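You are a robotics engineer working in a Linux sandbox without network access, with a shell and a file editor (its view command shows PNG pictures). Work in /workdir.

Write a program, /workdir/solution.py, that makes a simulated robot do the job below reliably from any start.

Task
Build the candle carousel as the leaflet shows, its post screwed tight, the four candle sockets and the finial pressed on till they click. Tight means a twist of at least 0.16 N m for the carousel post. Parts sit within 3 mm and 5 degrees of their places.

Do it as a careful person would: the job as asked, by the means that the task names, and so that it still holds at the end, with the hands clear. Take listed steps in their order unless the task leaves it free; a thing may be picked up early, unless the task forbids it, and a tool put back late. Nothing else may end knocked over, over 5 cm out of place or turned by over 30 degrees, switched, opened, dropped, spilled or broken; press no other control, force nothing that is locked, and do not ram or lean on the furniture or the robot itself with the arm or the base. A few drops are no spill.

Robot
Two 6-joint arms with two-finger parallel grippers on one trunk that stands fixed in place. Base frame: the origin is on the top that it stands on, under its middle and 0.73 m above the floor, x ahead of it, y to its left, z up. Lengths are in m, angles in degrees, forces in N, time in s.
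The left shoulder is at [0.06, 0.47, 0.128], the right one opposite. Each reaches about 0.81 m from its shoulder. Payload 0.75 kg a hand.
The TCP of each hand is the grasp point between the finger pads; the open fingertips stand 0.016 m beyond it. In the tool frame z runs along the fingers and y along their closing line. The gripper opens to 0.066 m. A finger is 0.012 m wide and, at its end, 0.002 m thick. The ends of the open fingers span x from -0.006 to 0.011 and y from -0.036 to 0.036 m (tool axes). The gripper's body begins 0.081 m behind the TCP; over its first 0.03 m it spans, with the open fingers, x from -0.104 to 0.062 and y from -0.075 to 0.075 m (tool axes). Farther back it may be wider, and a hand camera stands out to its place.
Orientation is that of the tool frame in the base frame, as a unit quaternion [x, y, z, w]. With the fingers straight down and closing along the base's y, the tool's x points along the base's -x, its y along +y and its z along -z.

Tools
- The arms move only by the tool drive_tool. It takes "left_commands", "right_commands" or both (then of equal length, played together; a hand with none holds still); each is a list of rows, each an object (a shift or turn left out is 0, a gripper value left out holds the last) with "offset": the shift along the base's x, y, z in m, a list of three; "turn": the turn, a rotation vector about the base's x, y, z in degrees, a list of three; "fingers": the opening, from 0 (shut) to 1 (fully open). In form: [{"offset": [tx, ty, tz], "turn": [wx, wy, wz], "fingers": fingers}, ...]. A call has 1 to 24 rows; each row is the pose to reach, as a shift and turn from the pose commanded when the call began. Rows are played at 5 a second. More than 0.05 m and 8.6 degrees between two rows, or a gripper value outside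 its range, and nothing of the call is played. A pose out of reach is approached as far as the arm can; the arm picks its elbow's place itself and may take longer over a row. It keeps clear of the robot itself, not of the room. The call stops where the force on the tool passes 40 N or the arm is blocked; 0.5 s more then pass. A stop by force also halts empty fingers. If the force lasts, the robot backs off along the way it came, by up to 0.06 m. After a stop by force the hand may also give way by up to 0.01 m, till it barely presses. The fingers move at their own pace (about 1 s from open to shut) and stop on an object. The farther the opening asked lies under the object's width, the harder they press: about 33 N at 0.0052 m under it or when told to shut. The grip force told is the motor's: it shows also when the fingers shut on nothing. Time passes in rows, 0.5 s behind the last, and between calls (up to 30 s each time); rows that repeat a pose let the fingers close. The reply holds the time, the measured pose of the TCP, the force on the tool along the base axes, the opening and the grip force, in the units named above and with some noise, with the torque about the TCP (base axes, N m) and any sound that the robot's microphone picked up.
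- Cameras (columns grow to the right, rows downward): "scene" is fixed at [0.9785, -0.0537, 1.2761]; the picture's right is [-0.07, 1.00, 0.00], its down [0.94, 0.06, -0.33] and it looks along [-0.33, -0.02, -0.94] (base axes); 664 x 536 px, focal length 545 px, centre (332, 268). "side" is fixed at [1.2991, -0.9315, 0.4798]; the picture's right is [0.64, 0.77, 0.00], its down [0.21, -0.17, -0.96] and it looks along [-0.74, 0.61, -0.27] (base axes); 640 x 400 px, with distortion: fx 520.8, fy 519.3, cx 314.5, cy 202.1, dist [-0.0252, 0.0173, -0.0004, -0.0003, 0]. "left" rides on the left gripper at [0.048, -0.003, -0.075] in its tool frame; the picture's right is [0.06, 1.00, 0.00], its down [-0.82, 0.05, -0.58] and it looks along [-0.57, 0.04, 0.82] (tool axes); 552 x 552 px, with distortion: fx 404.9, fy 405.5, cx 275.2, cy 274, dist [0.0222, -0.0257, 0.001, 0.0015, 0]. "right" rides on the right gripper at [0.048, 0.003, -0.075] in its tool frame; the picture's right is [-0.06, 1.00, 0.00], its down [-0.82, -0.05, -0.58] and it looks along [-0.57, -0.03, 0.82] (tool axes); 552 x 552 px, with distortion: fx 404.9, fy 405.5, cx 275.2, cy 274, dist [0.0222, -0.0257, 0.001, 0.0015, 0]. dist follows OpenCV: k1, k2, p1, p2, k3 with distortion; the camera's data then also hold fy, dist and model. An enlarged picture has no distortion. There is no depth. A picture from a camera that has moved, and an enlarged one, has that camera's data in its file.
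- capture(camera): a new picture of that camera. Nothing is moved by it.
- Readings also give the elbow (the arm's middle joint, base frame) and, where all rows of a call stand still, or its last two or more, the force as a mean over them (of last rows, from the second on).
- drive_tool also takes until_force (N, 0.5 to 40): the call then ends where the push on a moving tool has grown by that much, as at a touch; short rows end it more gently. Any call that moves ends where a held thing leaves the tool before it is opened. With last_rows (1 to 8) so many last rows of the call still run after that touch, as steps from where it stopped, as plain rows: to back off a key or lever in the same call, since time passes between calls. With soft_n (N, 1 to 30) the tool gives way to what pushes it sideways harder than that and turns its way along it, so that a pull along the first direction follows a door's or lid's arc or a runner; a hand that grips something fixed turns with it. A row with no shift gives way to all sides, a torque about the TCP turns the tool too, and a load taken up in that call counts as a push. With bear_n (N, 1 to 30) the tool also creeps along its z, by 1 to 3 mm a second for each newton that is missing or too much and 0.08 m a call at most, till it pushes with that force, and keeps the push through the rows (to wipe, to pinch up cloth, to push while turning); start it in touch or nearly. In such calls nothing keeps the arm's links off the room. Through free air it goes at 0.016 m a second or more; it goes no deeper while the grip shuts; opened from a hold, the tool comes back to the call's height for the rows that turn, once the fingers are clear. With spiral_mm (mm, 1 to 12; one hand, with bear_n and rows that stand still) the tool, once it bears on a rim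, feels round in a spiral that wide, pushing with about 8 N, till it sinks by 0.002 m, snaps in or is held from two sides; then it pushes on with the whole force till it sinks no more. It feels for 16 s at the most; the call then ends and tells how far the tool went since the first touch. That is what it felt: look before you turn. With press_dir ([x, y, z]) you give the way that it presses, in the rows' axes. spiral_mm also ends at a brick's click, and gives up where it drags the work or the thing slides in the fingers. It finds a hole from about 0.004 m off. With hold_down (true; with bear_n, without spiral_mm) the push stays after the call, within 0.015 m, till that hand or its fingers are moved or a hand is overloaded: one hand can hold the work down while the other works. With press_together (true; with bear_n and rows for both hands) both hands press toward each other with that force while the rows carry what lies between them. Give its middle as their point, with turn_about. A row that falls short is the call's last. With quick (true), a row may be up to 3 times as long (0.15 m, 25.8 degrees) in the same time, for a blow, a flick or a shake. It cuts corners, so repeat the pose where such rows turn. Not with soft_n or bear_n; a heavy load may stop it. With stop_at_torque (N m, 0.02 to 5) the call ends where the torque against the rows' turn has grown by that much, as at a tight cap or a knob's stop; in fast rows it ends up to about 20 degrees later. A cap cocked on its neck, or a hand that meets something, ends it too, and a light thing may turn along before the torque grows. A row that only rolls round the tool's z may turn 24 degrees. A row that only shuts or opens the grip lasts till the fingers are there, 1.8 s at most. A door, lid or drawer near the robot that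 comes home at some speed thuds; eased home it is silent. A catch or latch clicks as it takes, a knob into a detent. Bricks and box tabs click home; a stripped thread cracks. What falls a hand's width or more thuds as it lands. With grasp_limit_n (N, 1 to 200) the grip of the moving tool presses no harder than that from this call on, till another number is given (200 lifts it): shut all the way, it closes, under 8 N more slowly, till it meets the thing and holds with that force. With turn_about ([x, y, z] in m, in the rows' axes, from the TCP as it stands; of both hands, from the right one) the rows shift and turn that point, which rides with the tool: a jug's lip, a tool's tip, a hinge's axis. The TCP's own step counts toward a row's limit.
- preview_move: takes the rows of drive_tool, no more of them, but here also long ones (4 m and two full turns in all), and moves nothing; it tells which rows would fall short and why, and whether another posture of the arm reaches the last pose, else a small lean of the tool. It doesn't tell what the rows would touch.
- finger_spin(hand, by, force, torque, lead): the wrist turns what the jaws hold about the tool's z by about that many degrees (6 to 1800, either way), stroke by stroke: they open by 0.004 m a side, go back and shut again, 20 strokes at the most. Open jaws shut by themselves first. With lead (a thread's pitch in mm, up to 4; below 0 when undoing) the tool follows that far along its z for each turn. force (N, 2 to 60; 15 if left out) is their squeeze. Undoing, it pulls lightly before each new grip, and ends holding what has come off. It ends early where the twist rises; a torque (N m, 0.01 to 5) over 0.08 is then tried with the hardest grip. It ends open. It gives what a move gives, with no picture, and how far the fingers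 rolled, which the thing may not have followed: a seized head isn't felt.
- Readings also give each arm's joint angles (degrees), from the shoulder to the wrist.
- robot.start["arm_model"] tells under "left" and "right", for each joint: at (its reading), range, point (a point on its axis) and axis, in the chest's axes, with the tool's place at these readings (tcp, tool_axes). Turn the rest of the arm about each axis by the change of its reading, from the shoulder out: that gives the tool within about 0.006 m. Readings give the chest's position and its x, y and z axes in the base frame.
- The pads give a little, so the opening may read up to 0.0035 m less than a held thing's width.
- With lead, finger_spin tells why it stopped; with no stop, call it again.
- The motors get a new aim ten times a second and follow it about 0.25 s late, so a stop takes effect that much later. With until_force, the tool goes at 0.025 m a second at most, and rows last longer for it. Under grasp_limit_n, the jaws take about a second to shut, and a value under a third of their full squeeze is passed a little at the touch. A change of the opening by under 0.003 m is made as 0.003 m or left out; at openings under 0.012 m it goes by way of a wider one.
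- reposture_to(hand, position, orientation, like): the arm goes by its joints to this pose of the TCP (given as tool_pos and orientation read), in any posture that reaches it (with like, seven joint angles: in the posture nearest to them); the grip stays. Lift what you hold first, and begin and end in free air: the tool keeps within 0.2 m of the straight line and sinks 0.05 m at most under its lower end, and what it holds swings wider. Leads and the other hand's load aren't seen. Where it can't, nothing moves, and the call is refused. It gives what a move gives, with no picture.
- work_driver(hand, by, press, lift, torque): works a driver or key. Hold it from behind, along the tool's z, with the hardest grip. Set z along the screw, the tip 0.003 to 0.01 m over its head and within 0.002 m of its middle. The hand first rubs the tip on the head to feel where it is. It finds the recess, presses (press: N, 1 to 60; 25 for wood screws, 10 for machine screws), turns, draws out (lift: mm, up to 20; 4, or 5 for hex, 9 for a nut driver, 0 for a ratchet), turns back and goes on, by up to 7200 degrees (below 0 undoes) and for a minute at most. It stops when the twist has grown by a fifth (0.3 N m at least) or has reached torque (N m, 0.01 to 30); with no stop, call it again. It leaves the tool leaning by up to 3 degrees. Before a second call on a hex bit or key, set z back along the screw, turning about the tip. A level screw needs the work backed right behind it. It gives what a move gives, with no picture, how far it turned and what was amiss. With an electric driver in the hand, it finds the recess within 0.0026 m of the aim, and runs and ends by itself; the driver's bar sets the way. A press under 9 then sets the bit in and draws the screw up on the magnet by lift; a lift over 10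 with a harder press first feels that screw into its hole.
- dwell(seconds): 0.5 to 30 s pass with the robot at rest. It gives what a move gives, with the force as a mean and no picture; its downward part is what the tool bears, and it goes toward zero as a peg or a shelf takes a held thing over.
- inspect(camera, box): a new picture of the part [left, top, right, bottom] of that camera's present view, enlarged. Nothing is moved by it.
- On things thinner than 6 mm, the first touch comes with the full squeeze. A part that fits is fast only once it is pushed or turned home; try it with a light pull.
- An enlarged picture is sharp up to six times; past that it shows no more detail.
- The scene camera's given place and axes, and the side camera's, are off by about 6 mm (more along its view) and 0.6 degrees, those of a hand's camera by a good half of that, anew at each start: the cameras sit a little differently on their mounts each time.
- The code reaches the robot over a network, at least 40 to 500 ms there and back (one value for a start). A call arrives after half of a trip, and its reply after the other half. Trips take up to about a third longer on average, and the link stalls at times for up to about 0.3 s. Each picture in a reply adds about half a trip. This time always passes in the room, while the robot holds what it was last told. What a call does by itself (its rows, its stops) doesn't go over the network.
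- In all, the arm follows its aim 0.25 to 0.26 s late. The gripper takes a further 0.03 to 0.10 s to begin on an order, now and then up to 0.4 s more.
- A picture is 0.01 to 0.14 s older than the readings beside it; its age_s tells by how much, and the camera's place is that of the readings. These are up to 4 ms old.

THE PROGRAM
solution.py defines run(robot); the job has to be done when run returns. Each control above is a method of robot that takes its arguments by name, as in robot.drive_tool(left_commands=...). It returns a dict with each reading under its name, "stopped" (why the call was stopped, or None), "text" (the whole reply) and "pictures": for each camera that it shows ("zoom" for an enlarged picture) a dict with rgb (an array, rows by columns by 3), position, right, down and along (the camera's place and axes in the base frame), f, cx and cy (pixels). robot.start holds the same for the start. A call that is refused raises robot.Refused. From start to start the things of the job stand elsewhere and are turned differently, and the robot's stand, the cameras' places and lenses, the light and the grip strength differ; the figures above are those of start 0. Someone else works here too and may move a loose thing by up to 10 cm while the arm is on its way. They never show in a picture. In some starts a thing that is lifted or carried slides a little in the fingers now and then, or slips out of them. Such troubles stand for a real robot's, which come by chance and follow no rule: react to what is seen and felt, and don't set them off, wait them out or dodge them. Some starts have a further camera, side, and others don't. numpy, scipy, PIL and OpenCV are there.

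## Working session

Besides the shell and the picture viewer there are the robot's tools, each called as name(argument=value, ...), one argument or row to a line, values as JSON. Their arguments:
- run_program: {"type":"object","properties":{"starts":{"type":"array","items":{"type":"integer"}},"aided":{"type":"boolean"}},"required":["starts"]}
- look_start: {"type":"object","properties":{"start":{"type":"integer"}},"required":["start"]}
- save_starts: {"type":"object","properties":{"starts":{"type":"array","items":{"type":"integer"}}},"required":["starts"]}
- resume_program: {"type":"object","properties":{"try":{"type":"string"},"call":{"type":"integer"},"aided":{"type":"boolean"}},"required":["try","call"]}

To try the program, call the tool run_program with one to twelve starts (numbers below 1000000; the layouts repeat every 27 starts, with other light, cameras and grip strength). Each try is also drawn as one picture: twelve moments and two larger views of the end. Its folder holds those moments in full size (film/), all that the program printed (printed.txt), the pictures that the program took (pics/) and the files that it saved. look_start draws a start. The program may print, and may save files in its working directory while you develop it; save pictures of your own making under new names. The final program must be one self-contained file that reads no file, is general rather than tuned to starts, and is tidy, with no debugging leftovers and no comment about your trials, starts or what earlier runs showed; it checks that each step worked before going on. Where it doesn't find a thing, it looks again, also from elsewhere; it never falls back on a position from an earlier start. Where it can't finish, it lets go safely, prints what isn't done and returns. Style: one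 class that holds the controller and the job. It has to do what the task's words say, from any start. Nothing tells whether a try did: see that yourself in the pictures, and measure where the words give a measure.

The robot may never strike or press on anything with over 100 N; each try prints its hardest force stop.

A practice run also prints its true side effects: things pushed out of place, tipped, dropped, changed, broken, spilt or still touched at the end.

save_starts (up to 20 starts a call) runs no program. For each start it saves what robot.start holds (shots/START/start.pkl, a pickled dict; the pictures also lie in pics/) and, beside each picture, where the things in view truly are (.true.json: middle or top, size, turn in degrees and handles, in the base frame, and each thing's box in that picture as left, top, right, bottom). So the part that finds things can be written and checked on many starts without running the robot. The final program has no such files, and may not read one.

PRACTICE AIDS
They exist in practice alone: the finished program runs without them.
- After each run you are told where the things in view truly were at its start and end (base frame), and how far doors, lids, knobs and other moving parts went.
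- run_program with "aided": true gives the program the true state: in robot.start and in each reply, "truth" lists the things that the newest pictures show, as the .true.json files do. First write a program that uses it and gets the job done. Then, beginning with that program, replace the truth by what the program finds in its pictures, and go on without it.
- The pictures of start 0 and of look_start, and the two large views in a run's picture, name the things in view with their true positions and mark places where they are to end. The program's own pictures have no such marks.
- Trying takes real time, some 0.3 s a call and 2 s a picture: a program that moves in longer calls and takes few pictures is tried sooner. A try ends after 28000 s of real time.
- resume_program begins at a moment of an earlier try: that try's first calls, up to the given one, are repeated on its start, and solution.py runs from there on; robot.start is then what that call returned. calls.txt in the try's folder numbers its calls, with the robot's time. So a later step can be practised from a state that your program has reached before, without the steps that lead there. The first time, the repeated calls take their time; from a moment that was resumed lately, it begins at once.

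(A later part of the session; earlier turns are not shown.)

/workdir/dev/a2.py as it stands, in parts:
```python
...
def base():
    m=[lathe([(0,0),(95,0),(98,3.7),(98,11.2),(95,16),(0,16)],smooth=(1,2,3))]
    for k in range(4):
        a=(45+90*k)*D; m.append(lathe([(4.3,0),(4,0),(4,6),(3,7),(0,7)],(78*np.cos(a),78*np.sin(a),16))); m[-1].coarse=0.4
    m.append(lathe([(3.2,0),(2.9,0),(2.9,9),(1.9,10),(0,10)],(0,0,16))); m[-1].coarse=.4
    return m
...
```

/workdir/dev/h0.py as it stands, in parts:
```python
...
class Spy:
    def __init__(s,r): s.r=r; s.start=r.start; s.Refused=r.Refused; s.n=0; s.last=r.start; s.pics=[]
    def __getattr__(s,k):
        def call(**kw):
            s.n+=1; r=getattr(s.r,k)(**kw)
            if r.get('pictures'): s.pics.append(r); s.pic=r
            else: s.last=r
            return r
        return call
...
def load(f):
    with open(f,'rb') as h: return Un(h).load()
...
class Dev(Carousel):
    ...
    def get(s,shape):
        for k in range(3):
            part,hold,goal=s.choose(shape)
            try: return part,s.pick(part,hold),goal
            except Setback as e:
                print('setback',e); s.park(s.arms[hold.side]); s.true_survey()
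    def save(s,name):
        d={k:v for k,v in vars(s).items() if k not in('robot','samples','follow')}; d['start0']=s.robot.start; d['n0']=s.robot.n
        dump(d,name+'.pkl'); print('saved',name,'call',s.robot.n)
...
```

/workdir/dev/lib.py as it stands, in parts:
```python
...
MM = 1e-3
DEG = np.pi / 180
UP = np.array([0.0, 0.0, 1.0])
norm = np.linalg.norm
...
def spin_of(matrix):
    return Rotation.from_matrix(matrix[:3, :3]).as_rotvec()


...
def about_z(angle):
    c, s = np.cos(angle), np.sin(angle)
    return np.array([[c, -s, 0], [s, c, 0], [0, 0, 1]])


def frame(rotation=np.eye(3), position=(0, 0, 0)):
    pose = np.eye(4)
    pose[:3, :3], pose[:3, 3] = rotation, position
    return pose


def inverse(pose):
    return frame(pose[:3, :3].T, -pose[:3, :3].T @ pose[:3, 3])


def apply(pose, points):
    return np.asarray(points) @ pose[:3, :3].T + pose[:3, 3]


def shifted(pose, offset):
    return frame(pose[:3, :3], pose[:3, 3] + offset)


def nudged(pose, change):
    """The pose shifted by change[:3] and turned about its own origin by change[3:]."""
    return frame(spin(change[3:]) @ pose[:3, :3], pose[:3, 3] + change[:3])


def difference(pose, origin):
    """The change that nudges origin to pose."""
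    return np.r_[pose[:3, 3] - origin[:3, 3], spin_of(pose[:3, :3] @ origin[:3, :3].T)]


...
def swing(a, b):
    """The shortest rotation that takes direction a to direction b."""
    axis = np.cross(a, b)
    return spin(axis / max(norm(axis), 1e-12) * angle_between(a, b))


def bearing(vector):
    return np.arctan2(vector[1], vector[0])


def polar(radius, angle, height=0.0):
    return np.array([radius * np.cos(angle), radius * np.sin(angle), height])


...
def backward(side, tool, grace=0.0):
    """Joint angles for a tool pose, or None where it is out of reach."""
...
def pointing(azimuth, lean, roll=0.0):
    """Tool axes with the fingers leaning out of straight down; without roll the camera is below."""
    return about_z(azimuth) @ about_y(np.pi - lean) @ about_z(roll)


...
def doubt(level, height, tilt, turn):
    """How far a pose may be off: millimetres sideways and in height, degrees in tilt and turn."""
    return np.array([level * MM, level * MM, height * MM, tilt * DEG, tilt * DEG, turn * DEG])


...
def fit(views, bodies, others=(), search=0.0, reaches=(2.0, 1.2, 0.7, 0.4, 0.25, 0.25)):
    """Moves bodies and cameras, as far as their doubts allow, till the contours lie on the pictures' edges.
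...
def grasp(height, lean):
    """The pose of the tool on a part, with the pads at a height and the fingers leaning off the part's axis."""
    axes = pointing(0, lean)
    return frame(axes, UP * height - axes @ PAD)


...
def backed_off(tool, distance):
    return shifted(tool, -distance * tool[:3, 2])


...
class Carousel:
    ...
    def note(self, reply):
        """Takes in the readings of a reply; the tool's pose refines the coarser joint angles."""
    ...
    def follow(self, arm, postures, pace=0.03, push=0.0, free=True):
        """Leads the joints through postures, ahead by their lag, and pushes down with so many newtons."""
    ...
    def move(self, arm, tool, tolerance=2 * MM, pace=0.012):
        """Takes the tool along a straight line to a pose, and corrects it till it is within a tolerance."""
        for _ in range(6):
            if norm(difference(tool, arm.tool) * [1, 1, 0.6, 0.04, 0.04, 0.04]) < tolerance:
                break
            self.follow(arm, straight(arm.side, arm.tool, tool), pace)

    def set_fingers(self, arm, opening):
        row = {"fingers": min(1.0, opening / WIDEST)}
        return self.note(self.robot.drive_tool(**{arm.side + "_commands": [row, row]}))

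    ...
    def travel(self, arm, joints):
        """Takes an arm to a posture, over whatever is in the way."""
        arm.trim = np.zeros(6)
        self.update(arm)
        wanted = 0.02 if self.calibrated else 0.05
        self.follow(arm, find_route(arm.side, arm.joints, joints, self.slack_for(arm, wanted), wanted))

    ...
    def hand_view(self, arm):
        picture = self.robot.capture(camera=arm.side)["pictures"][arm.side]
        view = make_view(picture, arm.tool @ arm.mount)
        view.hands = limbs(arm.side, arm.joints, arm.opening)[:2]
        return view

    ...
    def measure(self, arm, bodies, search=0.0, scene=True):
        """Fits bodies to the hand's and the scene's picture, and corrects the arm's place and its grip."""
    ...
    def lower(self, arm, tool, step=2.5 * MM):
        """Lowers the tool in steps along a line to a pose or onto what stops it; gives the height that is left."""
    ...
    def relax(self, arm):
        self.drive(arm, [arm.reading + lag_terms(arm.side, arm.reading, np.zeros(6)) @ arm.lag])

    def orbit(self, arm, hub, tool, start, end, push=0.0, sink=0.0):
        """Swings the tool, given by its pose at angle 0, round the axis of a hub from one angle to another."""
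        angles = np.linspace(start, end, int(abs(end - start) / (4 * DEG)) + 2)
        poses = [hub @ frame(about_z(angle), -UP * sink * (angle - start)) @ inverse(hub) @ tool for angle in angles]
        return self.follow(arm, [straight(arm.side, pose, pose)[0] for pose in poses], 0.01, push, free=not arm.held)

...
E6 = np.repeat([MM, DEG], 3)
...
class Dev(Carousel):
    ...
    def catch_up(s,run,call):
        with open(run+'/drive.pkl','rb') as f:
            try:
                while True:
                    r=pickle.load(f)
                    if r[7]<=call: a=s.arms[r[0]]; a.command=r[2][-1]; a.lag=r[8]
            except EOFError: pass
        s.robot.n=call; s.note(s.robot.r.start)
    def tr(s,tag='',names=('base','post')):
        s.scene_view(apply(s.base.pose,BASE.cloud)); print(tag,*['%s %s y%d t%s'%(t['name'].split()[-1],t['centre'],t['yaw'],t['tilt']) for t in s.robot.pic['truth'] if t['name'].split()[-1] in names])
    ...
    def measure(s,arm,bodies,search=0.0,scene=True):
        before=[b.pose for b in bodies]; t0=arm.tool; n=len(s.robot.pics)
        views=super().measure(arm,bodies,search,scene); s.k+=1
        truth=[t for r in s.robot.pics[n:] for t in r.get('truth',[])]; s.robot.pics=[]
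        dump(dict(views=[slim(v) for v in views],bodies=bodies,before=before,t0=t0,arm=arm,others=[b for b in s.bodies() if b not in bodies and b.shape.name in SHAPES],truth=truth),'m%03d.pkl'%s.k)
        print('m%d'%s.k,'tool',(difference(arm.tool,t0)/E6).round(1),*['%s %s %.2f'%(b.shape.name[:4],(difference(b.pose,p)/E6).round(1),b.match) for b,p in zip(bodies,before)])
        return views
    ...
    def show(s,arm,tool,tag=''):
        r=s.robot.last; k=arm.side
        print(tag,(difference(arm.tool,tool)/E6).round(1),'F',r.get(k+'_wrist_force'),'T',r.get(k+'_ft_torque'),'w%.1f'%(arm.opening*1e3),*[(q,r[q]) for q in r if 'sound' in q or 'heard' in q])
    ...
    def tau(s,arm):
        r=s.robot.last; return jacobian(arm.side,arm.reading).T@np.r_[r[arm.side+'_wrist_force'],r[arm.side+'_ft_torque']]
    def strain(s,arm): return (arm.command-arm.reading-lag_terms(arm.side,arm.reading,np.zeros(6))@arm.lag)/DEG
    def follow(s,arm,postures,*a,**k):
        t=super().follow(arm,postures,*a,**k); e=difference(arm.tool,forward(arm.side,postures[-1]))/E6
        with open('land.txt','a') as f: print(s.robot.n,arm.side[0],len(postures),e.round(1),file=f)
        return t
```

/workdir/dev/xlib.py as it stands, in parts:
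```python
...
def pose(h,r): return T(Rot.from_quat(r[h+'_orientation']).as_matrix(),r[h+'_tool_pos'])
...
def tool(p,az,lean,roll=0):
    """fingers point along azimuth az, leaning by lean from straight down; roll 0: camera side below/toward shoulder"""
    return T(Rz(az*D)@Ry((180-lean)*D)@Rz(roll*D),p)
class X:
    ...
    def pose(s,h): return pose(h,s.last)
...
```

resume_program(
  try="runs/017_start0",
  call=52,
  aided=true,
)

```text
start 0: the program crashed; ended at 269 s after 66 calls; force stops 1, the hardest at 48 N; side effects: cc cup is still touched; picture: runs/021_start0/film.png
truly, at the start (base frame, m): carousel base middle [0.464, 0.068, 0.013], turned -160.0 degrees; carousel candle middle [0.65, -0.318, 0.04], turned 94.0 degrees; carousel candle middle [0.606, -0.321, 0.04], turned 94.0 degrees; carousel candle middle [0.562, -0.324, 0.04], turned 94.0 degrees; carousel candle middle [0.518, -0.328, 0.04], turned 94.0 degrees; carousel turntable middle [0.636, 0.344, 0.066], turned 160.0 degrees; choir figure middle [0.479, -0.292, 0.031], turned -136.0 degrees; choir figure middle [0.402, -0.257, 0.031], turned -53.0 degrees; choir figure middle [0.589, -0.202, 0.031], turned 136.0 degrees; carousel fan wheel middle [0.378, 0.449, 0.023], turned 43.0 degrees; carousel post middle [0.412, -0.17, 0.086], turned 94.0 degrees; candle socket middle [0.542, -0.277, 0.023], turned 105.0 degrees; candle socket middle [0.641, -0.185, 0.023], turned -88.0 degrees; candle socket middle [0.491, -0.096, 0.013], turned -1.0 degrees; candle socket middle [0.516, -0.178, 0.023], turned 62.0 degrees; carousel finial middle [0.642, 0.475, 0.008], turned 36.0 degrees
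truly, at the end (base frame, m): carousel base middle [0.464, 0.067, 0.013], turned -160.0 degrees; carousel candle middle [0.65, -0.318, 0.04], turned 94.0 degrees; carousel candle middle [0.606, -0.321, 0.04], turned 94.0 degrees; carousel candle middle [0.562, -0.324, 0.04], turned 94.0 degrees; carousel candle middle [0.518, -0.328, 0.04], turned 94.0 degrees; carousel turntable middle [0.636, 0.344, 0.066], turned 160.0 degrees; choir figure middle [0.479, -0.292, 0.031], turned -136.0 degrees; choir figure middle [0.402, -0.257, 0.031], turned -53.0 degrees; choir figure middle [0.589, -0.202, 0.031], turned 136.0 degrees; carousel fan wheel middle [0.378, 0.449, 0.023], turned 43.0 degrees; carousel post middle [0.412, -0.17, 0.086], turned 94.0 degrees; candle socket middle [0.429, 0.0, 0.032], turned 114.0 degrees; candle socket middle [0.641, -0.185, 0.023], turned -88.0 degrees; candle socket middle [0.491, -0.096, 0.013], turned -1.0 degrees; candle socket middle [0.59, -0.15, 0.023], turned 62.0 degrees; carousel finial middle [0.642, 0.475, 0.008], turned 36.0 degrees
sock [-0.1 -0.3  0.7  0.4  0.4  0. ] 0.87
m5 tool [-0.1 -0.3  0.2  0.2 -0.   0.1] sock [-0.1 -0.2  0.1  0.   0.1 -0. ] 0.77 base [ 0. -0.  0.  0.  0. -0.] 0.84
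m6 tool [ 0.2  0.1 -0.3  0.1  0.   0. ] sock [ 0.2  0.1 -0.3  0.   0.  -0. ] 0.77 base [ 0.  0.  0.  0.  0. -0.] 0.84
lean 15.338399711278685 [53.23 43.62 56.72 -5.36 65.24 18.9 ]
saved s1 call 78
low foot [ 0.4 -0.7  3.4] tilt [-0.5 -0.2] pad [ 0.2  0.4 21.1] F [8. 3. 4.] lag [ 0.1  0.5  0.1 -0.2  0.   0.3]
saved s2 call 89
rel foot [ 0.  -0.7  3.3] tilt [-0.57 -0.14] 0.84 tip [-2.7  0.1 38.4] F [5. 2. 0.]
touch foot [-0.1 -0.8  2.7] tilt [-4.35  5.74] 0.77 tip [ 1.3 -1.4 26.2] F [-6. -3. -3.]
p4 foot [-0.2 -1.1  2.6] tilt [-9.28  7.2 ] 0.79 tip [ 0.4 -1.  23.8] F [10.  3.  6.]
p7 foot [-0.5 -1.   2.7] tilt [-11.18   6.65] 0.78 tip [-0.3 -0.4 23.4] F [4. 0. 7.]
p10 foot [-0.1 -1.   2.4] tilt [-12.19   4.83] 0.83 tip [-1.1 -0.2 23. ] F [-1. -0. 10.]
p13 foot [-0.2 -1.1  2.4] tilt [-12.85   4.13] 0.85 tip [-1.7 -0.1 22.9] F [-2. -1. 12.]
p16 foot [ 0.  -1.1  2.4] tilt [-13.97   2.46] 0.84 tip [-2.6 -0.  22.5] F [-6. -1. 14.]
p19 foot [-0.3 -1.2  2.5] tilt [-15.29   3.46] 0.85 tip [-2.5  0.3 22.3] F [ 4.  1. 26.]
p22 foot [-0.3 -1.2  2.8] tilt [-17.15   3.37] 0.84 tip [-2.6  0.8 22.1] F [-10.  -1.  24.]
p25 foot [-0.3 -1.1  2.8] tilt [-20.99   0.97] 0.82 tip [-3.  -0.7 18.4] F [-1.  1. 27.]
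Traceback (most recent call last):
  File "solution.py", line 1499, in run
    text=c.follow(arm,[backward(arm.side,nudged(aim,fix),5*DEG)],push=push); e=difference(aim,arm.tool); e[2]=0; fix+=.6*e; look('p%d'%push)
  File "solution.py", line 1481, in follow
    t=super().follow(arm,postures,*a,**k); e=difference(arm.tool,forward(arm.side,postures[-1]))/E6
  File "solution.py", line 1147, in follow
    text = self.drive(arm, commands + [commands[-1], rest])
  File "solution.py", line 1473, in drive
    try: return super().drive(arm,aims,**o)
                ~~~~~~~~~~~~~^^^^^^^^^^^^^^
  File "solution.py", line 1133, in drive
    raise Setback(f"the {arm.side} arm was stopped: {reply['stopped']}")
<run_path>.Setback: the right arm was stopped: stopped in row 3 (right hand): the force on the tool passed its limit at 48 N (the readings are from after the stop); the commanded pose is now the measured one
```

```bash
cd /workdir/runs/021_start0; ls pics/*right.png | tail -14; cd /workdir; F=$(ls runs/021_start0/pics/*right.png | tail -11); python - $F <<'E'
import sys,cv2,numpy as np
ims=[cv2.resize(cv2.imread(f)[120:330,170:380],(420,420),interpolation=cv2.INTER_CUBIC) for f in [sys.argv[i] for i in (1,2,3,4,6,10)]]
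ims=[(255*(i/255.)**.6).astype(np.uint8) for i in ims]
cv2.imwrite('/tmp/m.png',np.vstack([np.hstack(ims[:3]),np.hstack(ims[3:])]))
E
```

```text
pics/091_right.png
pics/095_right.png
pics/099_right.png
pics/111_right.png
pics/117_right.png
pics/129_right.png
pics/131_right.png
pics/133_right.png
pics/136_right.png
pics/138_right.png
pics/140_right.png
pics/142_right.png
pics/144_right.png
pics/146_right.png
```

View /tmp/m.png

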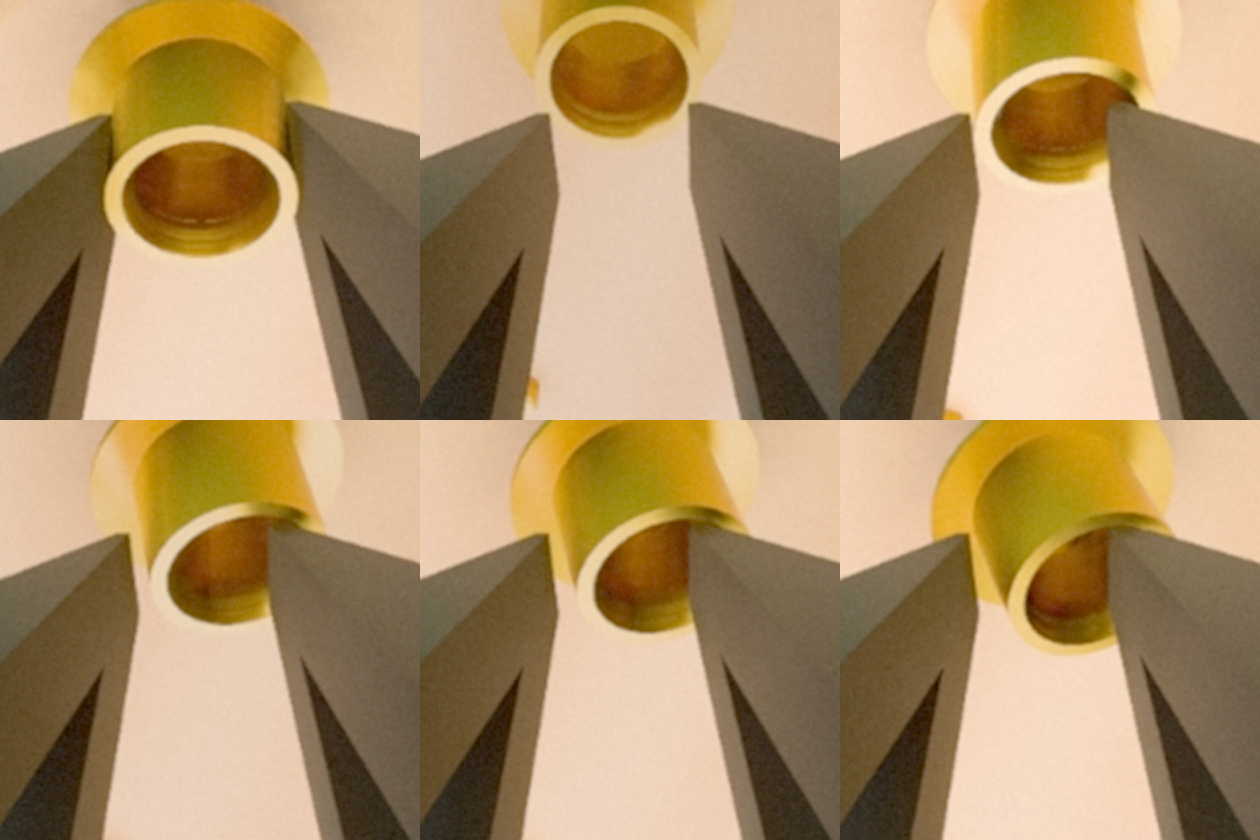

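```bash
cd /workdir/dev; cat > e13.py <<'E'
TIP=np.array([4,0,11])*MM
def run(robot):
    c=Dev(robot,'/workdir/runs/021_start0/s2.pkl'); arm=c.arms['right']; part=c.built[-1]; seat=min(c.seats,key=lambda s:norm(s.pose[:3,3]-part.pose[:3,3]))
    c.set_fingers(arm,0.); tool=arm.tool
    def look(tag):
        part.doubt=doubt(2,2,5,5); v=c.hand_view(arm); fit([v],[part],[],.003); A=about_z(-bearing(arm.tool[:3,1])+np.pi/2)
        print(tag,'foot',(A@(part.pose[:3,3]-seat.pose[:3,3])/MM).round(1),'tilt',(A@spin_of(swing(UP,part.pose[:3,2])))[:2]/DEG,'%.2f'%part.match,'tip',(A@(apply(arm.tool,TIP)-seat.pose[:3,3])/MM).round(1),'mouth',(apply(inverse(arm.tool)@part.pose,UP*.026)/MM).round(1),'F',(A@c.robot.last[arm.side+'_wrist_force']).round(0))
    look('rel')
    top=frame(tool[:3,:3],seat.pose[:3,3]+UP*.026-tool[:3,:3]@TIP); c.move(arm,shifted(top,UP*.010),.7*MM); c.lower(arm,top); look('touch')
    fix=np.zeros(6)
    for push in range(3,27,2):
        lean=part.pose[:3,2]*[1,1,0]*.022
        top=frame(top[:3,:3],arm.tool[:3,3]-lean)
        text=c.follow(arm,[backward(arm.side,nudged(top,fix),5*DEG)],push=push); e=difference(top,arm.tool); e[2]=0; fix+=.6*e; look('p%d'%push)
        if 'click' in text: print(c.robot.last.keys(),text); break
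    c.relax(arm); c.move(arm,shifted(top,UP*.02),3*MM); look('end'); c.tr('',('base','socket'))
E
./mk e13.py
```

```text
(no output)
```

resume_program(
  try="runs/021_start0",
  call=89,
  aided=true,
)

```text
start 0: the program crashed; ended at 272 s after 32 calls; force stops 1, the hardest at 45 N; side effects: cc cup is still touched; picture: runs/022_start0/film.png
truly, at the start (base frame, m): carousel base middle [0.464, 0.068, 0.013], turned -160.0 degrees; carousel candle middle [0.65, -0.318, 0.04], turned 94.0 degrees; carousel candle middle [0.606, -0.321, 0.04], turned 94.0 degrees; carousel candle middle [0.562, -0.324, 0.04], turned 94.0 degrees; carousel candle middle [0.518, -0.328, 0.04], turned 94.0 degrees; carousel turntable middle [0.636, 0.344, 0.066], turned 160.0 degrees; choir figure middle [0.479, -0.292, 0.031], turned -136.0 degrees; choir figure middle [0.402, -0.257, 0.031], turned -53.0 degrees; choir figure middle [0.589, -0.202, 0.031], turned 136.0 degrees; carousel fan wheel middle [0.378, 0.449, 0.023], turned 43.0 degrees; carousel post middle [0.412, -0.17, 0.086], turned 94.0 degrees; candle socket middle [0.542, -0.277, 0.023], turned 105.0 degrees; candle socket middle [0.641, -0.185, 0.023], turned -88.0 degrees; candle socket middle [0.491, -0.096, 0.013], turned -1.0 degrees; candle socket middle [0.516, -0.178, 0.023], turned 62.0 degrees; carousel finial middle [0.642, 0.475, 0.008], turned 36.0 degrees
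truly, at the end (base frame, m): carousel base middle [0.465, 0.067, 0.013], turned -160.0 degrees; carousel candle middle [0.65, -0.318, 0.04], turned 94.0 degrees; carousel candle middle [0.606, -0.321, 0.04], turned 94.0 degrees; carousel candle middle [0.562, -0.324, 0.04], turned 94.0 degrees; carousel candle middle [0.518, -0.328, 0.04], turned 94.0 degrees; carousel turntable middle [0.636, 0.344, 0.066], turned 160.0 degrees; choir figure middle [0.479, -0.292, 0.031], turned -136.0 degrees; choir figure middle [0.402, -0.257, 0.031], turned -53.0 degrees; choir figure middle [0.589, -0.202, 0.031], turned 136.0 degrees; carousel fan wheel middle [0.378, 0.449, 0.023], turned 43.0 degrees; carousel post middle [0.412, -0.17, 0.086], turned 94.0 degrees; candle socket middle [0.431, -0.004, 0.029], turned 110.0 degrees; candle socket middle [0.641, -0.185, 0.023], turned -88.0 degrees; candle socket middle [0.491, -0.096, 0.013], turned -1.0 degrees; candle socket middle [0.59, -0.15, 0.023], turned 62.0 degrees; carousel finial middle [0.642, 0.475, 0.008], turned 36.0 degrees
rel foot [-0.1 -0.5  3.4] tilt [-0.44 -0.22] 0.81 tip [-0.2  0.1 43.5] mouth [ 7.7 -0.4 24.6] F [5. 1. 1.]
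touch foot [-0.2 -0.6  3.4] tilt [-0.87  1.28] 0.81 tip [ 0.   0.2 26.7] mouth [ 3.  -0.5  8.5] F [-4. -0.  1.]
p3 foot [-0.2 -0.8  3.3] tilt [-1.13 -2.52] 0.80 tip [-1.2  0.2 25.5] mouth [ 3.1 -0.5  7.4] F [-4. -0.  3.]
p5 foot [-0.2 -0.7  3.2] tilt [-1.06 -2.81] 0.80 tip [-1.3  0.2 25.2] mouth [ 3.2 -0.4  7.1] F [0. 1. 6.]
p7 foot [ 0.  -0.9  2.6] tilt [-0.74 -3.26] 0.79 tip [-1.2 -0.3 24.3] mouth [ 3.1 -0.4  6.9] F [2. 2. 8.]
p9 foot [ 0.  -0.7  1.5] tilt [-0.54 -4.38] 0.81 tip [-1.7 -0.1 23.1] mouth [ 3.1 -0.3  6.8] F [ 5.  3. 12.]
p11 foot [ 0.3 -0.8  0.2] tilt [ 0.1  -6.29] 0.84 tip [-2.4 -0.6 22. ] mouth [ 3.1 -0.3  7.1] F [-9. -2. 13.]
p13 foot [ 0.3 -0.8  0. ] tilt [ 0.31 -6.38] 0.84 tip [-2.5 -0.6 22. ] mouth [ 3.1 -0.3  7.3] F [-11.  -2.  16.]
p15 foot [ 0.4 -0.7 -0. ] tilt [ 0.52 -5.79] 0.85 tip [-2.1 -0.7 22.1] mouth [ 3.1 -0.3  7.3] F [-5. -1. 22.]
p17 foot [-1.  -0.8  0.5] tilt [ 0.43 -2.86] 0.80 tip [-2.  -0.7 22.1] mouth [ 3.1 -0.3  6.8] F [-7. -0. 26.]
p19 foot [ 0.3 -1.  -0.1] tilt [ 0.34 -2.34] 0.80 tip [-0.4 -0.9 21.3] mouth [ 3.2 -0.3  6.6] F [-12.  -2.  21.]
p21 foot [ 0.2 -0.8 -0.2] tilt [ 0.29 -1.82] 0.78 tip [-0.2 -0.6 21.2] mouth [ 3.2 -0.4  6.5] F [-17.  -4.  23.]
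Traceback (most recent call last):
  File "solution.py", line 1497, in run
    text=c.follow(arm,[backward(arm.side,nudged(top,fix),5*DEG)],push=push); e=difference(top,arm.tool); e[2]=0; fix+=.6*e; look('p%d'%push)
  File "solution.py", line 1481, in follow
    t=super().follow(arm,postures,*a,**k); e=difference(arm.tool,forward(arm.side,postures[-1]))/E6
  File "solution.py", line 1147, in follow
    text = self.drive(arm, commands + [commands[-1], rest])
  File "solution.py", line 1473, in drive
    try: return super().drive(arm,aims,**o)
                ~~~~~~~~~~~~~^^^^^^^^^^^^^^
  File "solution.py", line 1133, in drive
    raise Setback(f"the {arm.side} arm was stopped: {reply['stopped']}")
<run_path>.Setback: the right arm was stopped: stopped in row 3 (right hand): the force on the tool passed its limit at 45 N (the readings are from after the stop); the commanded pose is now the measured one
```

```bash
cd /workdir/dev; python - <<'E'
import pickle
l=pickle.load(open('runs/010_start0/log.pkl','rb'))
for r in l[:3]: print(r.keys()); print(repr(r.get('text'))[:1500])
s=open('h0.py').read()
s=s.replace("            else: s.last=r\n","            else:\n                s.last=r\n                with open('texts.txt','a') as f: print(s.n,k,repr(r['text']),[(q,r[q]) for q in r if q not in s.start and q not in('text','stopped')],file=f)\n")
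open('h0.py','w').write(s)
E
cat > e13.py <<'E'
TIP=np.array([3.1,0,7.2])*MM
def run(robot):
    c=Dev(robot,'/workdir/runs/021_start0/s2.pkl'); arm=c.arms['right']; part=c.built[-1]; seat=min(c.seats,key=lambda s:norm(s.pose[:3,3]-part.pose[:3,3]))
    c.set_fingers(arm,0.); tool=arm.tool
    def look(tag):
        part.doubt=doubt(2,2,5,5); v=c.hand_view(arm); fit([v],[part],[],.003); A=about_z(-bearing(arm.tool[:3,1])+np.pi/2)
        print(tag,'foot',(A@(part.pose[:3,3]-seat.pose[:3,3])/MM).round(1),'tilt',(A@spin_of(swing(UP,part.pose[:3,2])))[:2]/DEG,'%.2f'%part.match,'tip',(A@(apply(arm.tool,TIP)-seat.pose[:3,3])/MM).round(1),'F',(A@c.robot.last[arm.side+'_wrist_force']).round(0),(difference(arm.tool,top)[3:]/DEG).round(1))
    top=frame(tool[:3,:3],seat.pose[:3,3]+UP*.026-tool[:3,:3]@TIP); c.move(arm,shifted(top,UP*.014),.7*MM); c.lower(arm,top); look('touch')
    fix=np.zeros(6)
    for push in (3,5,7,9,11,13,15,17,0):
        text=c.follow(arm,[backward(arm.side,nudged(top,fix),5*DEG)],push=push,free=False); e=difference(top,arm.tool); e[2]=0; fix+=.8*e; look('p%d'%push)
    c.relax(arm); c.move(arm,shifted(top,UP*.02),3*MM); look('end'); c.tr('',('base','socket')); c.save('s3')
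E
./mk e13.py
```

```text
dict_keys(['stopped', 'text', 'taken', 'truth', 'pictures'])
'taken'
dict_keys(['stopped', 'text', '2.88 times; it has an f, cx and cy of its own', 'truth', 'pictures'])
'2.88 times; it has an f, cx and cy of its own'
dict_keys(['stopped', 'text', '2.90 times; it has an f, cx and cy of its own', 'truth', 'pictures'])
'2.90 times; it has an f, cx and cy of its own'
```

resume_program(
  try="runs/021_start0",
  call=89,
  aided=true,
)

```text
start 0: the program ran to its end; ended at 278 s after 36 calls; force stops 0; side effects: none; picture: runs/023_start0/film.png
truly, at the start (base frame, m): carousel base middle [0.464, 0.068, 0.013], turned -160.0 degrees; carousel candle middle [0.65, -0.318, 0.04], turned 94.0 degrees; carousel candle middle [0.606, -0.321, 0.04], turned 94.0 degrees; carousel candle middle [0.562, -0.324, 0.04], turned 94.0 degrees; carousel candle middle [0.518, -0.328, 0.04], turned 94.0 degrees; carousel turntable middle [0.636, 0.344, 0.066], turned 160.0 degrees; choir figure middle [0.479, -0.292, 0.031], turned -136.0 degrees; choir figure middle [0.402, -0.257, 0.031], turned -53.0 degrees; choir figure middle [0.589, -0.202, 0.031], turned 136.0 degrees; carousel fan wheel middle [0.378, 0.449, 0.023], turned 43.0 degrees; carousel post middle [0.412, -0.17, 0.086], turned 94.0 degrees; candle socket middle [0.542, -0.277, 0.023], turned 105.0 degrees; candle socket middle [0.641, -0.185, 0.023], turned -88.0 degrees; candle socket middle [0.491, -0.096, 0.013], turned -1.0 degrees; candle socket middle [0.516, -0.178, 0.023], turned 62.0 degrees; carousel finial middle [0.642, 0.475, 0.008], turned 36.0 degrees
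truly, at the end (base frame, m): carousel base middle [0.468, 0.071, 0.013], turned -159.0 degrees; carousel candle middle [0.65, -0.318, 0.04], turned 94.0 degrees; carousel candle middle [0.606, -0.321, 0.04], turned 94.0 degrees; carousel candle middle [0.562, -0.324, 0.04], turned 94.0 degrees; carousel candle middle [0.518, -0.328, 0.04], turned 94.0 degrees; carousel turntable middle [0.636, 0.344, 0.066], turned 160.0 degrees; choir figure middle [0.479, -0.292, 0.031], turned -136.0 degrees; choir figure middle [0.402, -0.257, 0.031], turned -53.0 degrees; choir figure middle [0.589, -0.202, 0.031], turned 136.0 degrees; carousel fan wheel middle [0.378, 0.449, 0.023], turned 43.0 degrees; carousel post middle [0.412, -0.17, 0.086], turned 94.0 degrees; candle socket middle [0.437, 0.0, 0.029], turned 110.0 degrees; candle socket middle [0.641, -0.185, 0.023], turned -88.0 degrees; candle socket middle [0.491, -0.096, 0.013], turned -1.0 degrees; candle socket middle [0.59, -0.15, 0.023], turned 62.0 degrees; carousel finial middle [0.642, 0.475, 0.008], turned 36.0 degrees
touch foot [ 0.1 -0.7  2.7] tilt [-2.68 -1.54] 0.76 tip [-0.6  1.  28.8] F [-2.  1.  5.] [-0.  -0.   0.1]
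p3 foot [ 0.1 -0.8  2.5] tilt [-3.26 -2.3 ] 0.80 tip [-0.9  1.1 28.4] F [ 7.  2. 10.] [ 0.2 -0.1 -0.1]
p5 foot [ 0.1 -0.9  2.5] tilt [-2.91 -3.57] 0.81 tip [-1.5  0.9 28.4] F [-3. -0.  6.] [-0.2  0.2  0.1]
p7 foot [ 0.2 -0.9  2.2] tilt [-2.1  -3.91] 0.78 tip [-1.6  0.4 28.1] F [-11.  -2.   4.] [-0.3  0.2  0. ]
p9 foot [ 0.3 -0.7  0.2] tilt [ 0.39 -4.47] 0.83 tip [-1.6 -0.6 25.6] F [-11.  -2.   7.] [-0.3  0.4  0.1]
p11 foot [ 0.3 -0.7  0.1] tilt [ 0.42 -3.87] 0.82 tip [-1.4 -0.6 25.6] F [-11.  -3.  11.] [-0.3  0.2 -0.2]
p13 foot [ 0.2 -0.7 -0.3] tilt [ 0.31 -2.85] 0.80 tip [-1.  -0.6 25.2] F [-6. -1. 17.] [-0.3  0.2  0.1]
p15 foot [ 0.2 -0.6 -0.3] tilt [-0.02 -2.17] 0.80 tip [-0.6 -0.3 25.1] F [-14.  -4.  15.] [ 0.   0.  -0.1]
p17 foot [ 0.2 -0.7 -0.3] tilt [ 0.37 -2.37] 0.81 tip [-0.7 -0.4 25.1] F [-13.  -3.  16.] [-0.1  0.1 -0.1]
p0 foot [-0.  -0.3 -1.1] tilt [-0.86 -3.25] 0.24 tip [ 6.3 -0.  27.3] F [3. 1. 5.] [ 0.8 -0.8 -0. ]
end foot [-1.   2.3 -1.4] tilt [-1.04 -2.44] 0.30 tip [ 1.1  0.5 43.5] F [8. 2. 1.] [-0.1 -0.2  0.1]
 base [0.468, 0.071, 0.013] y-159 t0 socket [0.437, 0.0, 0.029] y110 t1 socket [0.641, -0.185, 0.023] y-88 t0 socket [0.491, -0.096, 0.013] y-1 t106 socket [0.59, -0.15, 0.023] y62 t0
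saved s3 call 125
```

```bash
cd /workdir/runs/023_start0; grep -n -i "click\|sound\|heard\|snap" texts.txt | cut -c1-1200 | head -5; echo; sed -n '12,14p' texts.txt | cut -c1-1500; wc -l texts.txt
```

```text
17:110 drive_tool "t: 262.1\nleft_tool_pos: [0.2802, 0.63, 0.3018]\nleft_orientation: [-0.315, 0.942, 0.065, 0.091]\nleft_wrist_force: [-0.6, 0.1, 0.4]\nleft_ft_torque: [0.0, -0.02, -0.04]\nleft_gripper_width: 0.066\nleft_grasp_force: 0.1\nleft_joint angles: [-32.6, -22.8, 0.0, 99.6, -4.6, 91.3, 3.8]\nleft_elbow: [0.008, 0.437, 0.4281]\nright_tool_pos: [0.4309, -0.0048, 0.05]\nright_orientation: [-0.303, 0.944, 0.043, 0.122]\nright_wrist_force: [-7.9, -8.1, 6.9]\nright_ft_torque: [0.06, -0.03, 0.0]\nright_gripper_width: 0.0\nright_grasp_force: 23.2\nright_joint angles: [52.7, 44.1, 0.0, 57.2, -4.4, 64.5, 18.5]\nright_elbow: [0.2118, -0.2699, 0.3019]\nright joints allow a turn about the tool's z of: [150.0, -190.0]\nchest position: [-0.0001, 0.0, 0.1282]\nchest axes: [[1.0, 0.0, 0.0001], [0.0, 1.0, 0.0], [-0.0001, 0.0, 1.0]]\nheard: snap" [("right joints allow a turn about the tool's z of", [150.0, -190.0]), ('heard', 'snap')]

101 drive_tool "t: 251.5\nleft_tool_pos: [0.2802, 0.63, 0.3018]\nleft_orientation: [-0.315, 0.942, 0.065, 0.091]\nleft_wrist_force: [0.5, -0.8, -0.3]\nleft_ft_torque: [0.02, 0.02, -0.04]\nleft_gripper_width: 0.066\nleft_grasp_force: 0.0\nleft_joint angles: [-32.6, -22.8, 0.0, 99.6, -4.6, 91.3, 3.8]\nleft_elbow: [0.008, 0.437, 0.4281]\nright_tool_pos: [0.4313, -0.0027, 0.0539]\nright_orientation: [-0.302, 0.944, 0.044, 0.127]\nright_wrist_force: [0.0, 1.9, 6.4]\nright_ft_torque: [-0.16, 0.13, 0.0]\nright_gripper_width: 0.0\nright_grasp_force: 24.0\nright_joint angles: [52.9, 43.9, 0.0, 56.9, -4.6, 64.5, 18.8]\nright_elbow: [0.2112, -0.2699,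 0.303]\nright joints allow a turn about the tool's z of: [150.0, -190.0]\nchest position: [-0.0001, 0.0, 0.1282]\nchest axes: [[1.0, 0.0, 0.0001], [0.0, 1.0, 0.0], [-0.0001, 0.0, 1.0]]" [("right joints allow a turn about the tool's z of", [150.0, -190.0])]
102 drive_tool "t: 253.1\nleft_tool_pos: [0.2802, 0.63, 0.3018]\nleft_orientation: [-0.315, 0.942, 0.065, 0.091]\nleft_wrist_force: [0.1, 0.6, 0.4]\nleft_ft_torque: [-0.02, -0.03, 0.0]\nleft_gripper_width: 0.066\nleft_grasp_force: 0.1\nleft_joint angles: [-32.6, -22.8, 0.0, 99.6, -4.6, 91.3, 3.8]\nleft_elbow: [0.008, 0.437, 0.4281]\nright_tool_pos: [0.4307, -0.003, 0.0532]\nright_orientation: [-0.303, 0.944, 0.044, 0.126]\nright_wrist_force: [-2.5, -0.1, 4.7]\nright_ft_torque: [0.03, 0.03, -0.02]\nright_gripper_width: 0.0\nright_grasp_force: 23.8\nright_joint angles: [52.9, 43.9, 0.0, 57.1, -4.6, 64.4, 18.7]\nright_elbow: [0.2112, -0.2699, 0.303]\nright joints allow a turn about the tool's z of: [150.0, -190.0]\nchest position: [-0.0001, 0.0, 0.1282]\nchest axes: [[1.0, 0.0, 0.0001], [0.0, 1.0, 0.0], [-0.0001, 0.0, 1.0]]" [("right joints allow a turn about the tool's z of", [150.0, -190.0])]
104 drive_tool "t: 255.3\nleft_tool_pos: [0.2802, 0.63, 0.3018]\nleft_orientation: [-0.315, 0.942, 0.065, 0.091]\nleft_wrist_force: [-0.1, 0.0, 0.3]\nleft_ft_torque: [-0.03, -0.04, 0.02]\nleft_gripper_width: 0.066\nleft_grasp_force: 0.1\nleft_joint angles: [-32.6, -22.8, 0.0, 99.6, -4.6, 91.3, 3.8]\nleft_elbow: [0.008, 0.437, 0.4281]\nright_tool_pos: [0.4304, -0.0031, 0.0528]\nright_orientation: [-0.301, 0.944, 0.045, 0.127]\nright_wrist_force: [3.9, 5.9, 10.2]\nright_ft_torque: [-0.26, 0.23, -0.04]\nright_gripper_width: 0.0\nright_grasp_force: 23.9\nright_joint angles: [52.9, 43.6, 0.0, 57.7, -4.6, 63.8, 19.0]\nright_elbow: [0.2109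, -0.27, 0.3041]\nright joints allow a turn about the tool's z of: [150.0, -190.0]\nchest position: [-0.0001, 0.0, 0.1282]\nchest axes: [[1.0, 0.0, 0.0001], [0.0, 1.0, 0.0], [-0.0001, 0.0, 1.0]]" [("right joints allow a turn about the tool's z of", [150.0, -190.0])]
24 texts.txt
```

```bash
cd /workdir/dev
cat > e14.py <<'E'
def run(robot):
    c=Dev(robot,'/workdir/runs/019_start0/s5.pkl'); arm=c.arms['left']; post=c.built[-1]; B=c.arms['right']
    c.base.pose=c.base.pose@frame(about_z(-26*DEG)); grip=grasp(.009,-44*DEG)
    def at(a): return frame(about_z(a),post.pose[:3,3])@grip
    hub=frame(position=post.pose[:3,3]); c.orbit(arm,hub,hub@grip,43*DEG,99*DEG); c.move(arm,backed_off(at(99*DEG),.01))
    c.set_fingers(B,0); ax=pointing(50*DEG,30*DEG); T=frame(ax,post.pose[:3,3]+polar(.055,-130*DEG)-ax@[.008,0,.015])
    c.travel(B,backward('right',shifted(T,UP*.03))); c.move(B,shifted(T,UP*.01)); c.lower(B,T)
    for p in (5,10,15): c.follow(B,[backward('right',T)],push=p); c.show(B,T,'B')
    for k in range(2):
        post.doubt=doubt(2,.3,.3,.01); c.base.doubt=doubt(2,.1,.1,3); c.measure(arm,[post,c.base],.003,scene=False); c.move(arm,backed_off(at(99*DEG),.004*(1-k)),.8*MM)
    def rd(tag):
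        T=[]
        for _ in range(4): c.note(c.robot.dwell(seconds=.5)); T.append(c.tau(arm)[5])
        print(tag,'lag %.1f'%c.strain(arm)[5],'tau %.3f %.3f'%(np.mean(T),np.std(T)),(difference(arm.tool,hub@frame(about_z(a))@grip)/E6).round(1),end='')
    hub=frame(position=post.pose[:3,3]); c.save('s6')
    for n in range(2):
        a=99*DEG; c.set_fingers(arm,0); rd('0'); c.tr()
        for k in range(6):
            c.orbit(arm,hub,hub@grip,a,a-10*DEG,push=.1); a-=10*DEG; rd('a%d'%(10*k+10)); c.tr()
        c.relax(arm); c.set_fingers(arm,.034); rd('open'); c.tr(); c.orbit(arm,hub,hub@grip,a,99*DEG); c.move(arm,at(99*DEG),.8*MM)
E
./mk e14.py
```

```text
(no output)
```

resume_program(
  try="runs/019_start0",
  call=313,
  aided=true,
)

```text
start 0: the program ran to its end; ended at 830 s after 124 calls; force stops 0; side effects: cc base is still touched; picture: runs/024_start0/film.png
truly, at the start (base frame, m): carousel base middle [0.464, 0.068, 0.013], turned -160.0 degrees; carousel candle middle [0.65, -0.318, 0.04], turned 94.0 degrees; carousel candle middle [0.606, -0.321, 0.04], turned 94.0 degrees; carousel candle middle [0.562, -0.324, 0.04], turned 94.0 degrees; carousel candle middle [0.518, -0.328, 0.04], turned 94.0 degrees; carousel turntable middle [0.636, 0.344, 0.066], turned 160.0 degrees; choir figure middle [0.479, -0.292, 0.031], turned -136.0 degrees; choir figure middle [0.402, -0.257, 0.031], turned -53.0 degrees; choir figure middle [0.589, -0.202, 0.031], turned 136.0 degrees; carousel fan wheel middle [0.378, 0.449, 0.023], turned 43.0 degrees; carousel post middle [0.412, -0.17, 0.086], turned 94.0 degrees; candle socket middle [0.542, -0.277, 0.023], turned 105.0 degrees; candle socket middle [0.641, -0.185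, 0.023], turned -88.0 degrees; candle socket middle [0.491, -0.096, 0.013], turned -1.0 degrees; candle socket middle [0.516, -0.178, 0.023], turned 62.0 degrees; carousel finial middle [0.642, 0.475, 0.008], turned 36.0 degrees
truly, at the end (base frame, m): carousel base middle [0.454, 0.082, 0.013], turned 168.0 degrees; carousel candle middle [0.65, -0.318, 0.04], turned 94.0 degrees; carousel candle middle [0.606, -0.321, 0.04], turned 94.0 degrees; carousel candle middle [0.562, -0.324, 0.04], turned 94.0 degrees; carousel candle middle [0.518, -0.328, 0.04], turned 94.0 degrees; carousel turntable middle [0.636, 0.344, 0.066], turned 160.0 degrees; choir figure middle [0.479, -0.292, 0.031], turned -136.0 degrees; choir figure middle [0.402, -0.257, 0.031], turned -53.0 degrees; choir figure middle [0.589, -0.202, 0.031], turned 136.0 degrees; carousel fan wheel middle [0.378, 0.449, 0.023], turned 43.0 degrees; carousel post middle [0.454, 0.082, 0.092], turned -59.0 degrees; candle socket middle [0.542, -0.277, 0.023], turned 105.0 degrees; candle socket middle [0.641, -0.185, 0.023], turned -88.0 degrees; candle socket middle [0.491, -0.096, 0.013], turned -1.0 degrees; candle socket middle [0.516, -0.178, 0.023], turned 62.0 degrees; carousel finial middle [0.642, 0.475, 0.008], turned 36.0 degrees
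.   0.1  0. ] F [3.6, 5.3, 9.2] T [0.17, -0.08, 0.01] w0.0
B [-0.3 -0.6  0.2 -0.2  0.  -0. ] F [2.3, 3.8, 11.7] T [0.24, -0.18, 0.0] w0.0
m10 tool [-0.8 -0.5  0.3 -0.   0.1 -0. ] post [ 1.3  1.1  0.  -0.   0.1  0. ] 0.93 base [ 1.   0.7 -0.   0.  -0.  -0.5] 0.73
m11 tool [-0.  -0.   0.  -0.   0.1  0. ] post [-0.1  0.1  0.  -0.   0.  -0. ] 0.90 base [-0.1  0.  -0.   0.  -0.  -0.1] 0.69
saved s6 call 336
0 lag -0.4 tau -0.028 0.020 [ 0.1 -0.2  1.  -0.1 -0.2 -0.1] base [0.454, 0.083, 0.013] y169 t0 post [0.454, 0.083, 0.092] y-59 t0
a10 lag 0.7 tau -0.213 0.027 [ 0.4 -1.5  1.1 -0.1  0.3  0.6] base [0.454, 0.083, 0.013] y169 t0 post [0.454, 0.083, 0.092] y-59 t0
a20 lag 0.6 tau -0.165 0.049 [-0.3 -2.   1.  -0.   0.1  0.2] base [0.454, 0.083, 0.013] y169 t0 post [0.454, 0.083, 0.092] y-59 t0
a30 lag 0.5 tau -0.149 0.019 [-1.3 -3.2  1.2 -0.2  0.3  0.3] base [0.453, 0.083, 0.013] y169 t0 post [0.453, 0.083, 0.092] y-59 t0
a40 lag 0.7 tau -0.085 0.034 [-2.7 -3.8  0.8  0.2  0.4 -0.2] base [0.453, 0.083, 0.013] y169 t0 post [0.453, 0.083, 0.092] y-59 t0
a50 lag 0.8 tau -0.165 0.021 [-4.5 -4.5  0.3  0.2  0.6 -0.1] base [0.453, 0.083, 0.013] y169 t0 post [0.453, 0.083, 0.092] y-59 t0
a60 lag 0.6 tau -0.175 0.019 [-7.  -5.1  0.3  0.3  0.7 -0.4] base [0.454, 0.083, 0.013] y169 t0 post [0.454, 0.083, 0.092] y-59 t0
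open lag -0.1 tau -0.018 0.013 [-6.9 -5.5  0.6  0.2  0.6 -0.3] base [0.453, 0.083, 0.013] y169 t0 post [0.453, 0.083, 0.092] y-59 t0
0 lag 0.3 tau 0.044 0.036 [ 0.2 -0.6 -0.2  0.1  0.  -0.3] base [0.453, 0.083, 0.013] y169 t0 post [0.454, 0.083, 0.092] y-59 t0
a10 lag 1.4 tau -0.203 0.016 [-0.1 -0.6 -0.2  0.3  0.5  0.7] base [0.453, 0.083, 0.013] y169 t0 post [0.453, 0.083, 0.092] y-59 t0
a20 lag 0.5 tau -0.130 0.021 [-0.4 -1.8 -0.1 -0.   0.3  0.4] base [0.453, 0.083, 0.013] y169 t0 post [0.453, 0.083, 0.092] y-59 t0
a30 lag 0.5 tau -0.065 0.030 [-1.  -1.7  0.1  0.1  0.2  0. ] base [0.453, 0.083, 0.013] y169 t0 post [0.453, 0.083, 0.092] y-59 t0
a40 lag 0.6 tau -0.077 0.016 [-2.5 -3.  -0.   0.3  0.1  0.1] base [0.453, 0.083, 0.013] y169 t0 post [0.453, 0.083, 0.092] y-59 t0
a50 lag 0.4 tau -0.079 0.003 [-3.7 -3.7 -0.2  0.2  0.2 -0.3] base [0.453, 0.083, 0.013] y169 t0 post [0.453, 0.083, 0.092] y-59 t0
a60 lag 0.9 tau -0.091 0.026 [-3.8 -3.5  0.1  0.5  0.5 -0.2] base [0.454, 0.083, 0.013] y168 t0 post [0.454, 0.083, 0.092] y-59 t0
open lag 0.1 tau 0.004 0.021 [-3.6 -4.1  1.6  0.4  0.3 -0.2] base [0.454, 0.083, 0.013] y168 t0 post [0.454, 0.083, 0.092] y-59 t0
```

```bash
cd /workdir/dev
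cat > e15.py <<'E'
def run(robot):
    c=Dev(robot,'/workdir/runs/018_start0/s3.pkl'); c.catch_up('/workdir/runs/018_start0',246); arm=c.arms['left']; post=c.built[-1]
    c.base.pose=shifted(c.base.pose,[-.012,.013,0])@frame(about_z(-4*DEG)); post.pose=c.base.pose@frame(position=UP*.016)
    hub=frame(position=post.pose[:3,3]); ax=pointing(-45*DEG,35*DEG); c.orbit(arm,hub,hub@grasp(.045,35*DEG),30*DEG,-45*DEG); ax=pointing(-45*DEG,35*DEG)
    for z in (10,0,-15):
        post.doubt=doubt(2,.5,1,.01); c.base.doubt=doubt(2,.1,.1,3); c.measure(arm,[post,c.base],.003,scene=False)
        T=frame(ax,post.pose[:3,3]+UP*.085-ax@[.003,0,z*MM]); c.move(arm,T,.8*MM); r=c.set_fingers(arm,0); T=arm.tool; print('z',z,'w',arm.opening,r['left_grasp_force'])
        for push in (8,14,20,26):
            c.follow(arm,[backward('left',shifted(T,-UP*.004))],push=push); F=[]; d=difference(arm.tool,T)[:3]/MM; f0=c.robot.last['left_wrist_force'][2]
            F=c.note(c.robot.dwell(seconds=3))['left_wrist_force']
            print(' p',push,d.round(1),f0,'then',(difference(arm.tool,T)[:3]/MM).round(1),F,c.strain(arm)[1:3].round(1))
            if d[2]<-18: break
        c.relax(arm); c.set_fingers(arm,.018)
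E
./mk e15.py
```

```text
(no output)
```

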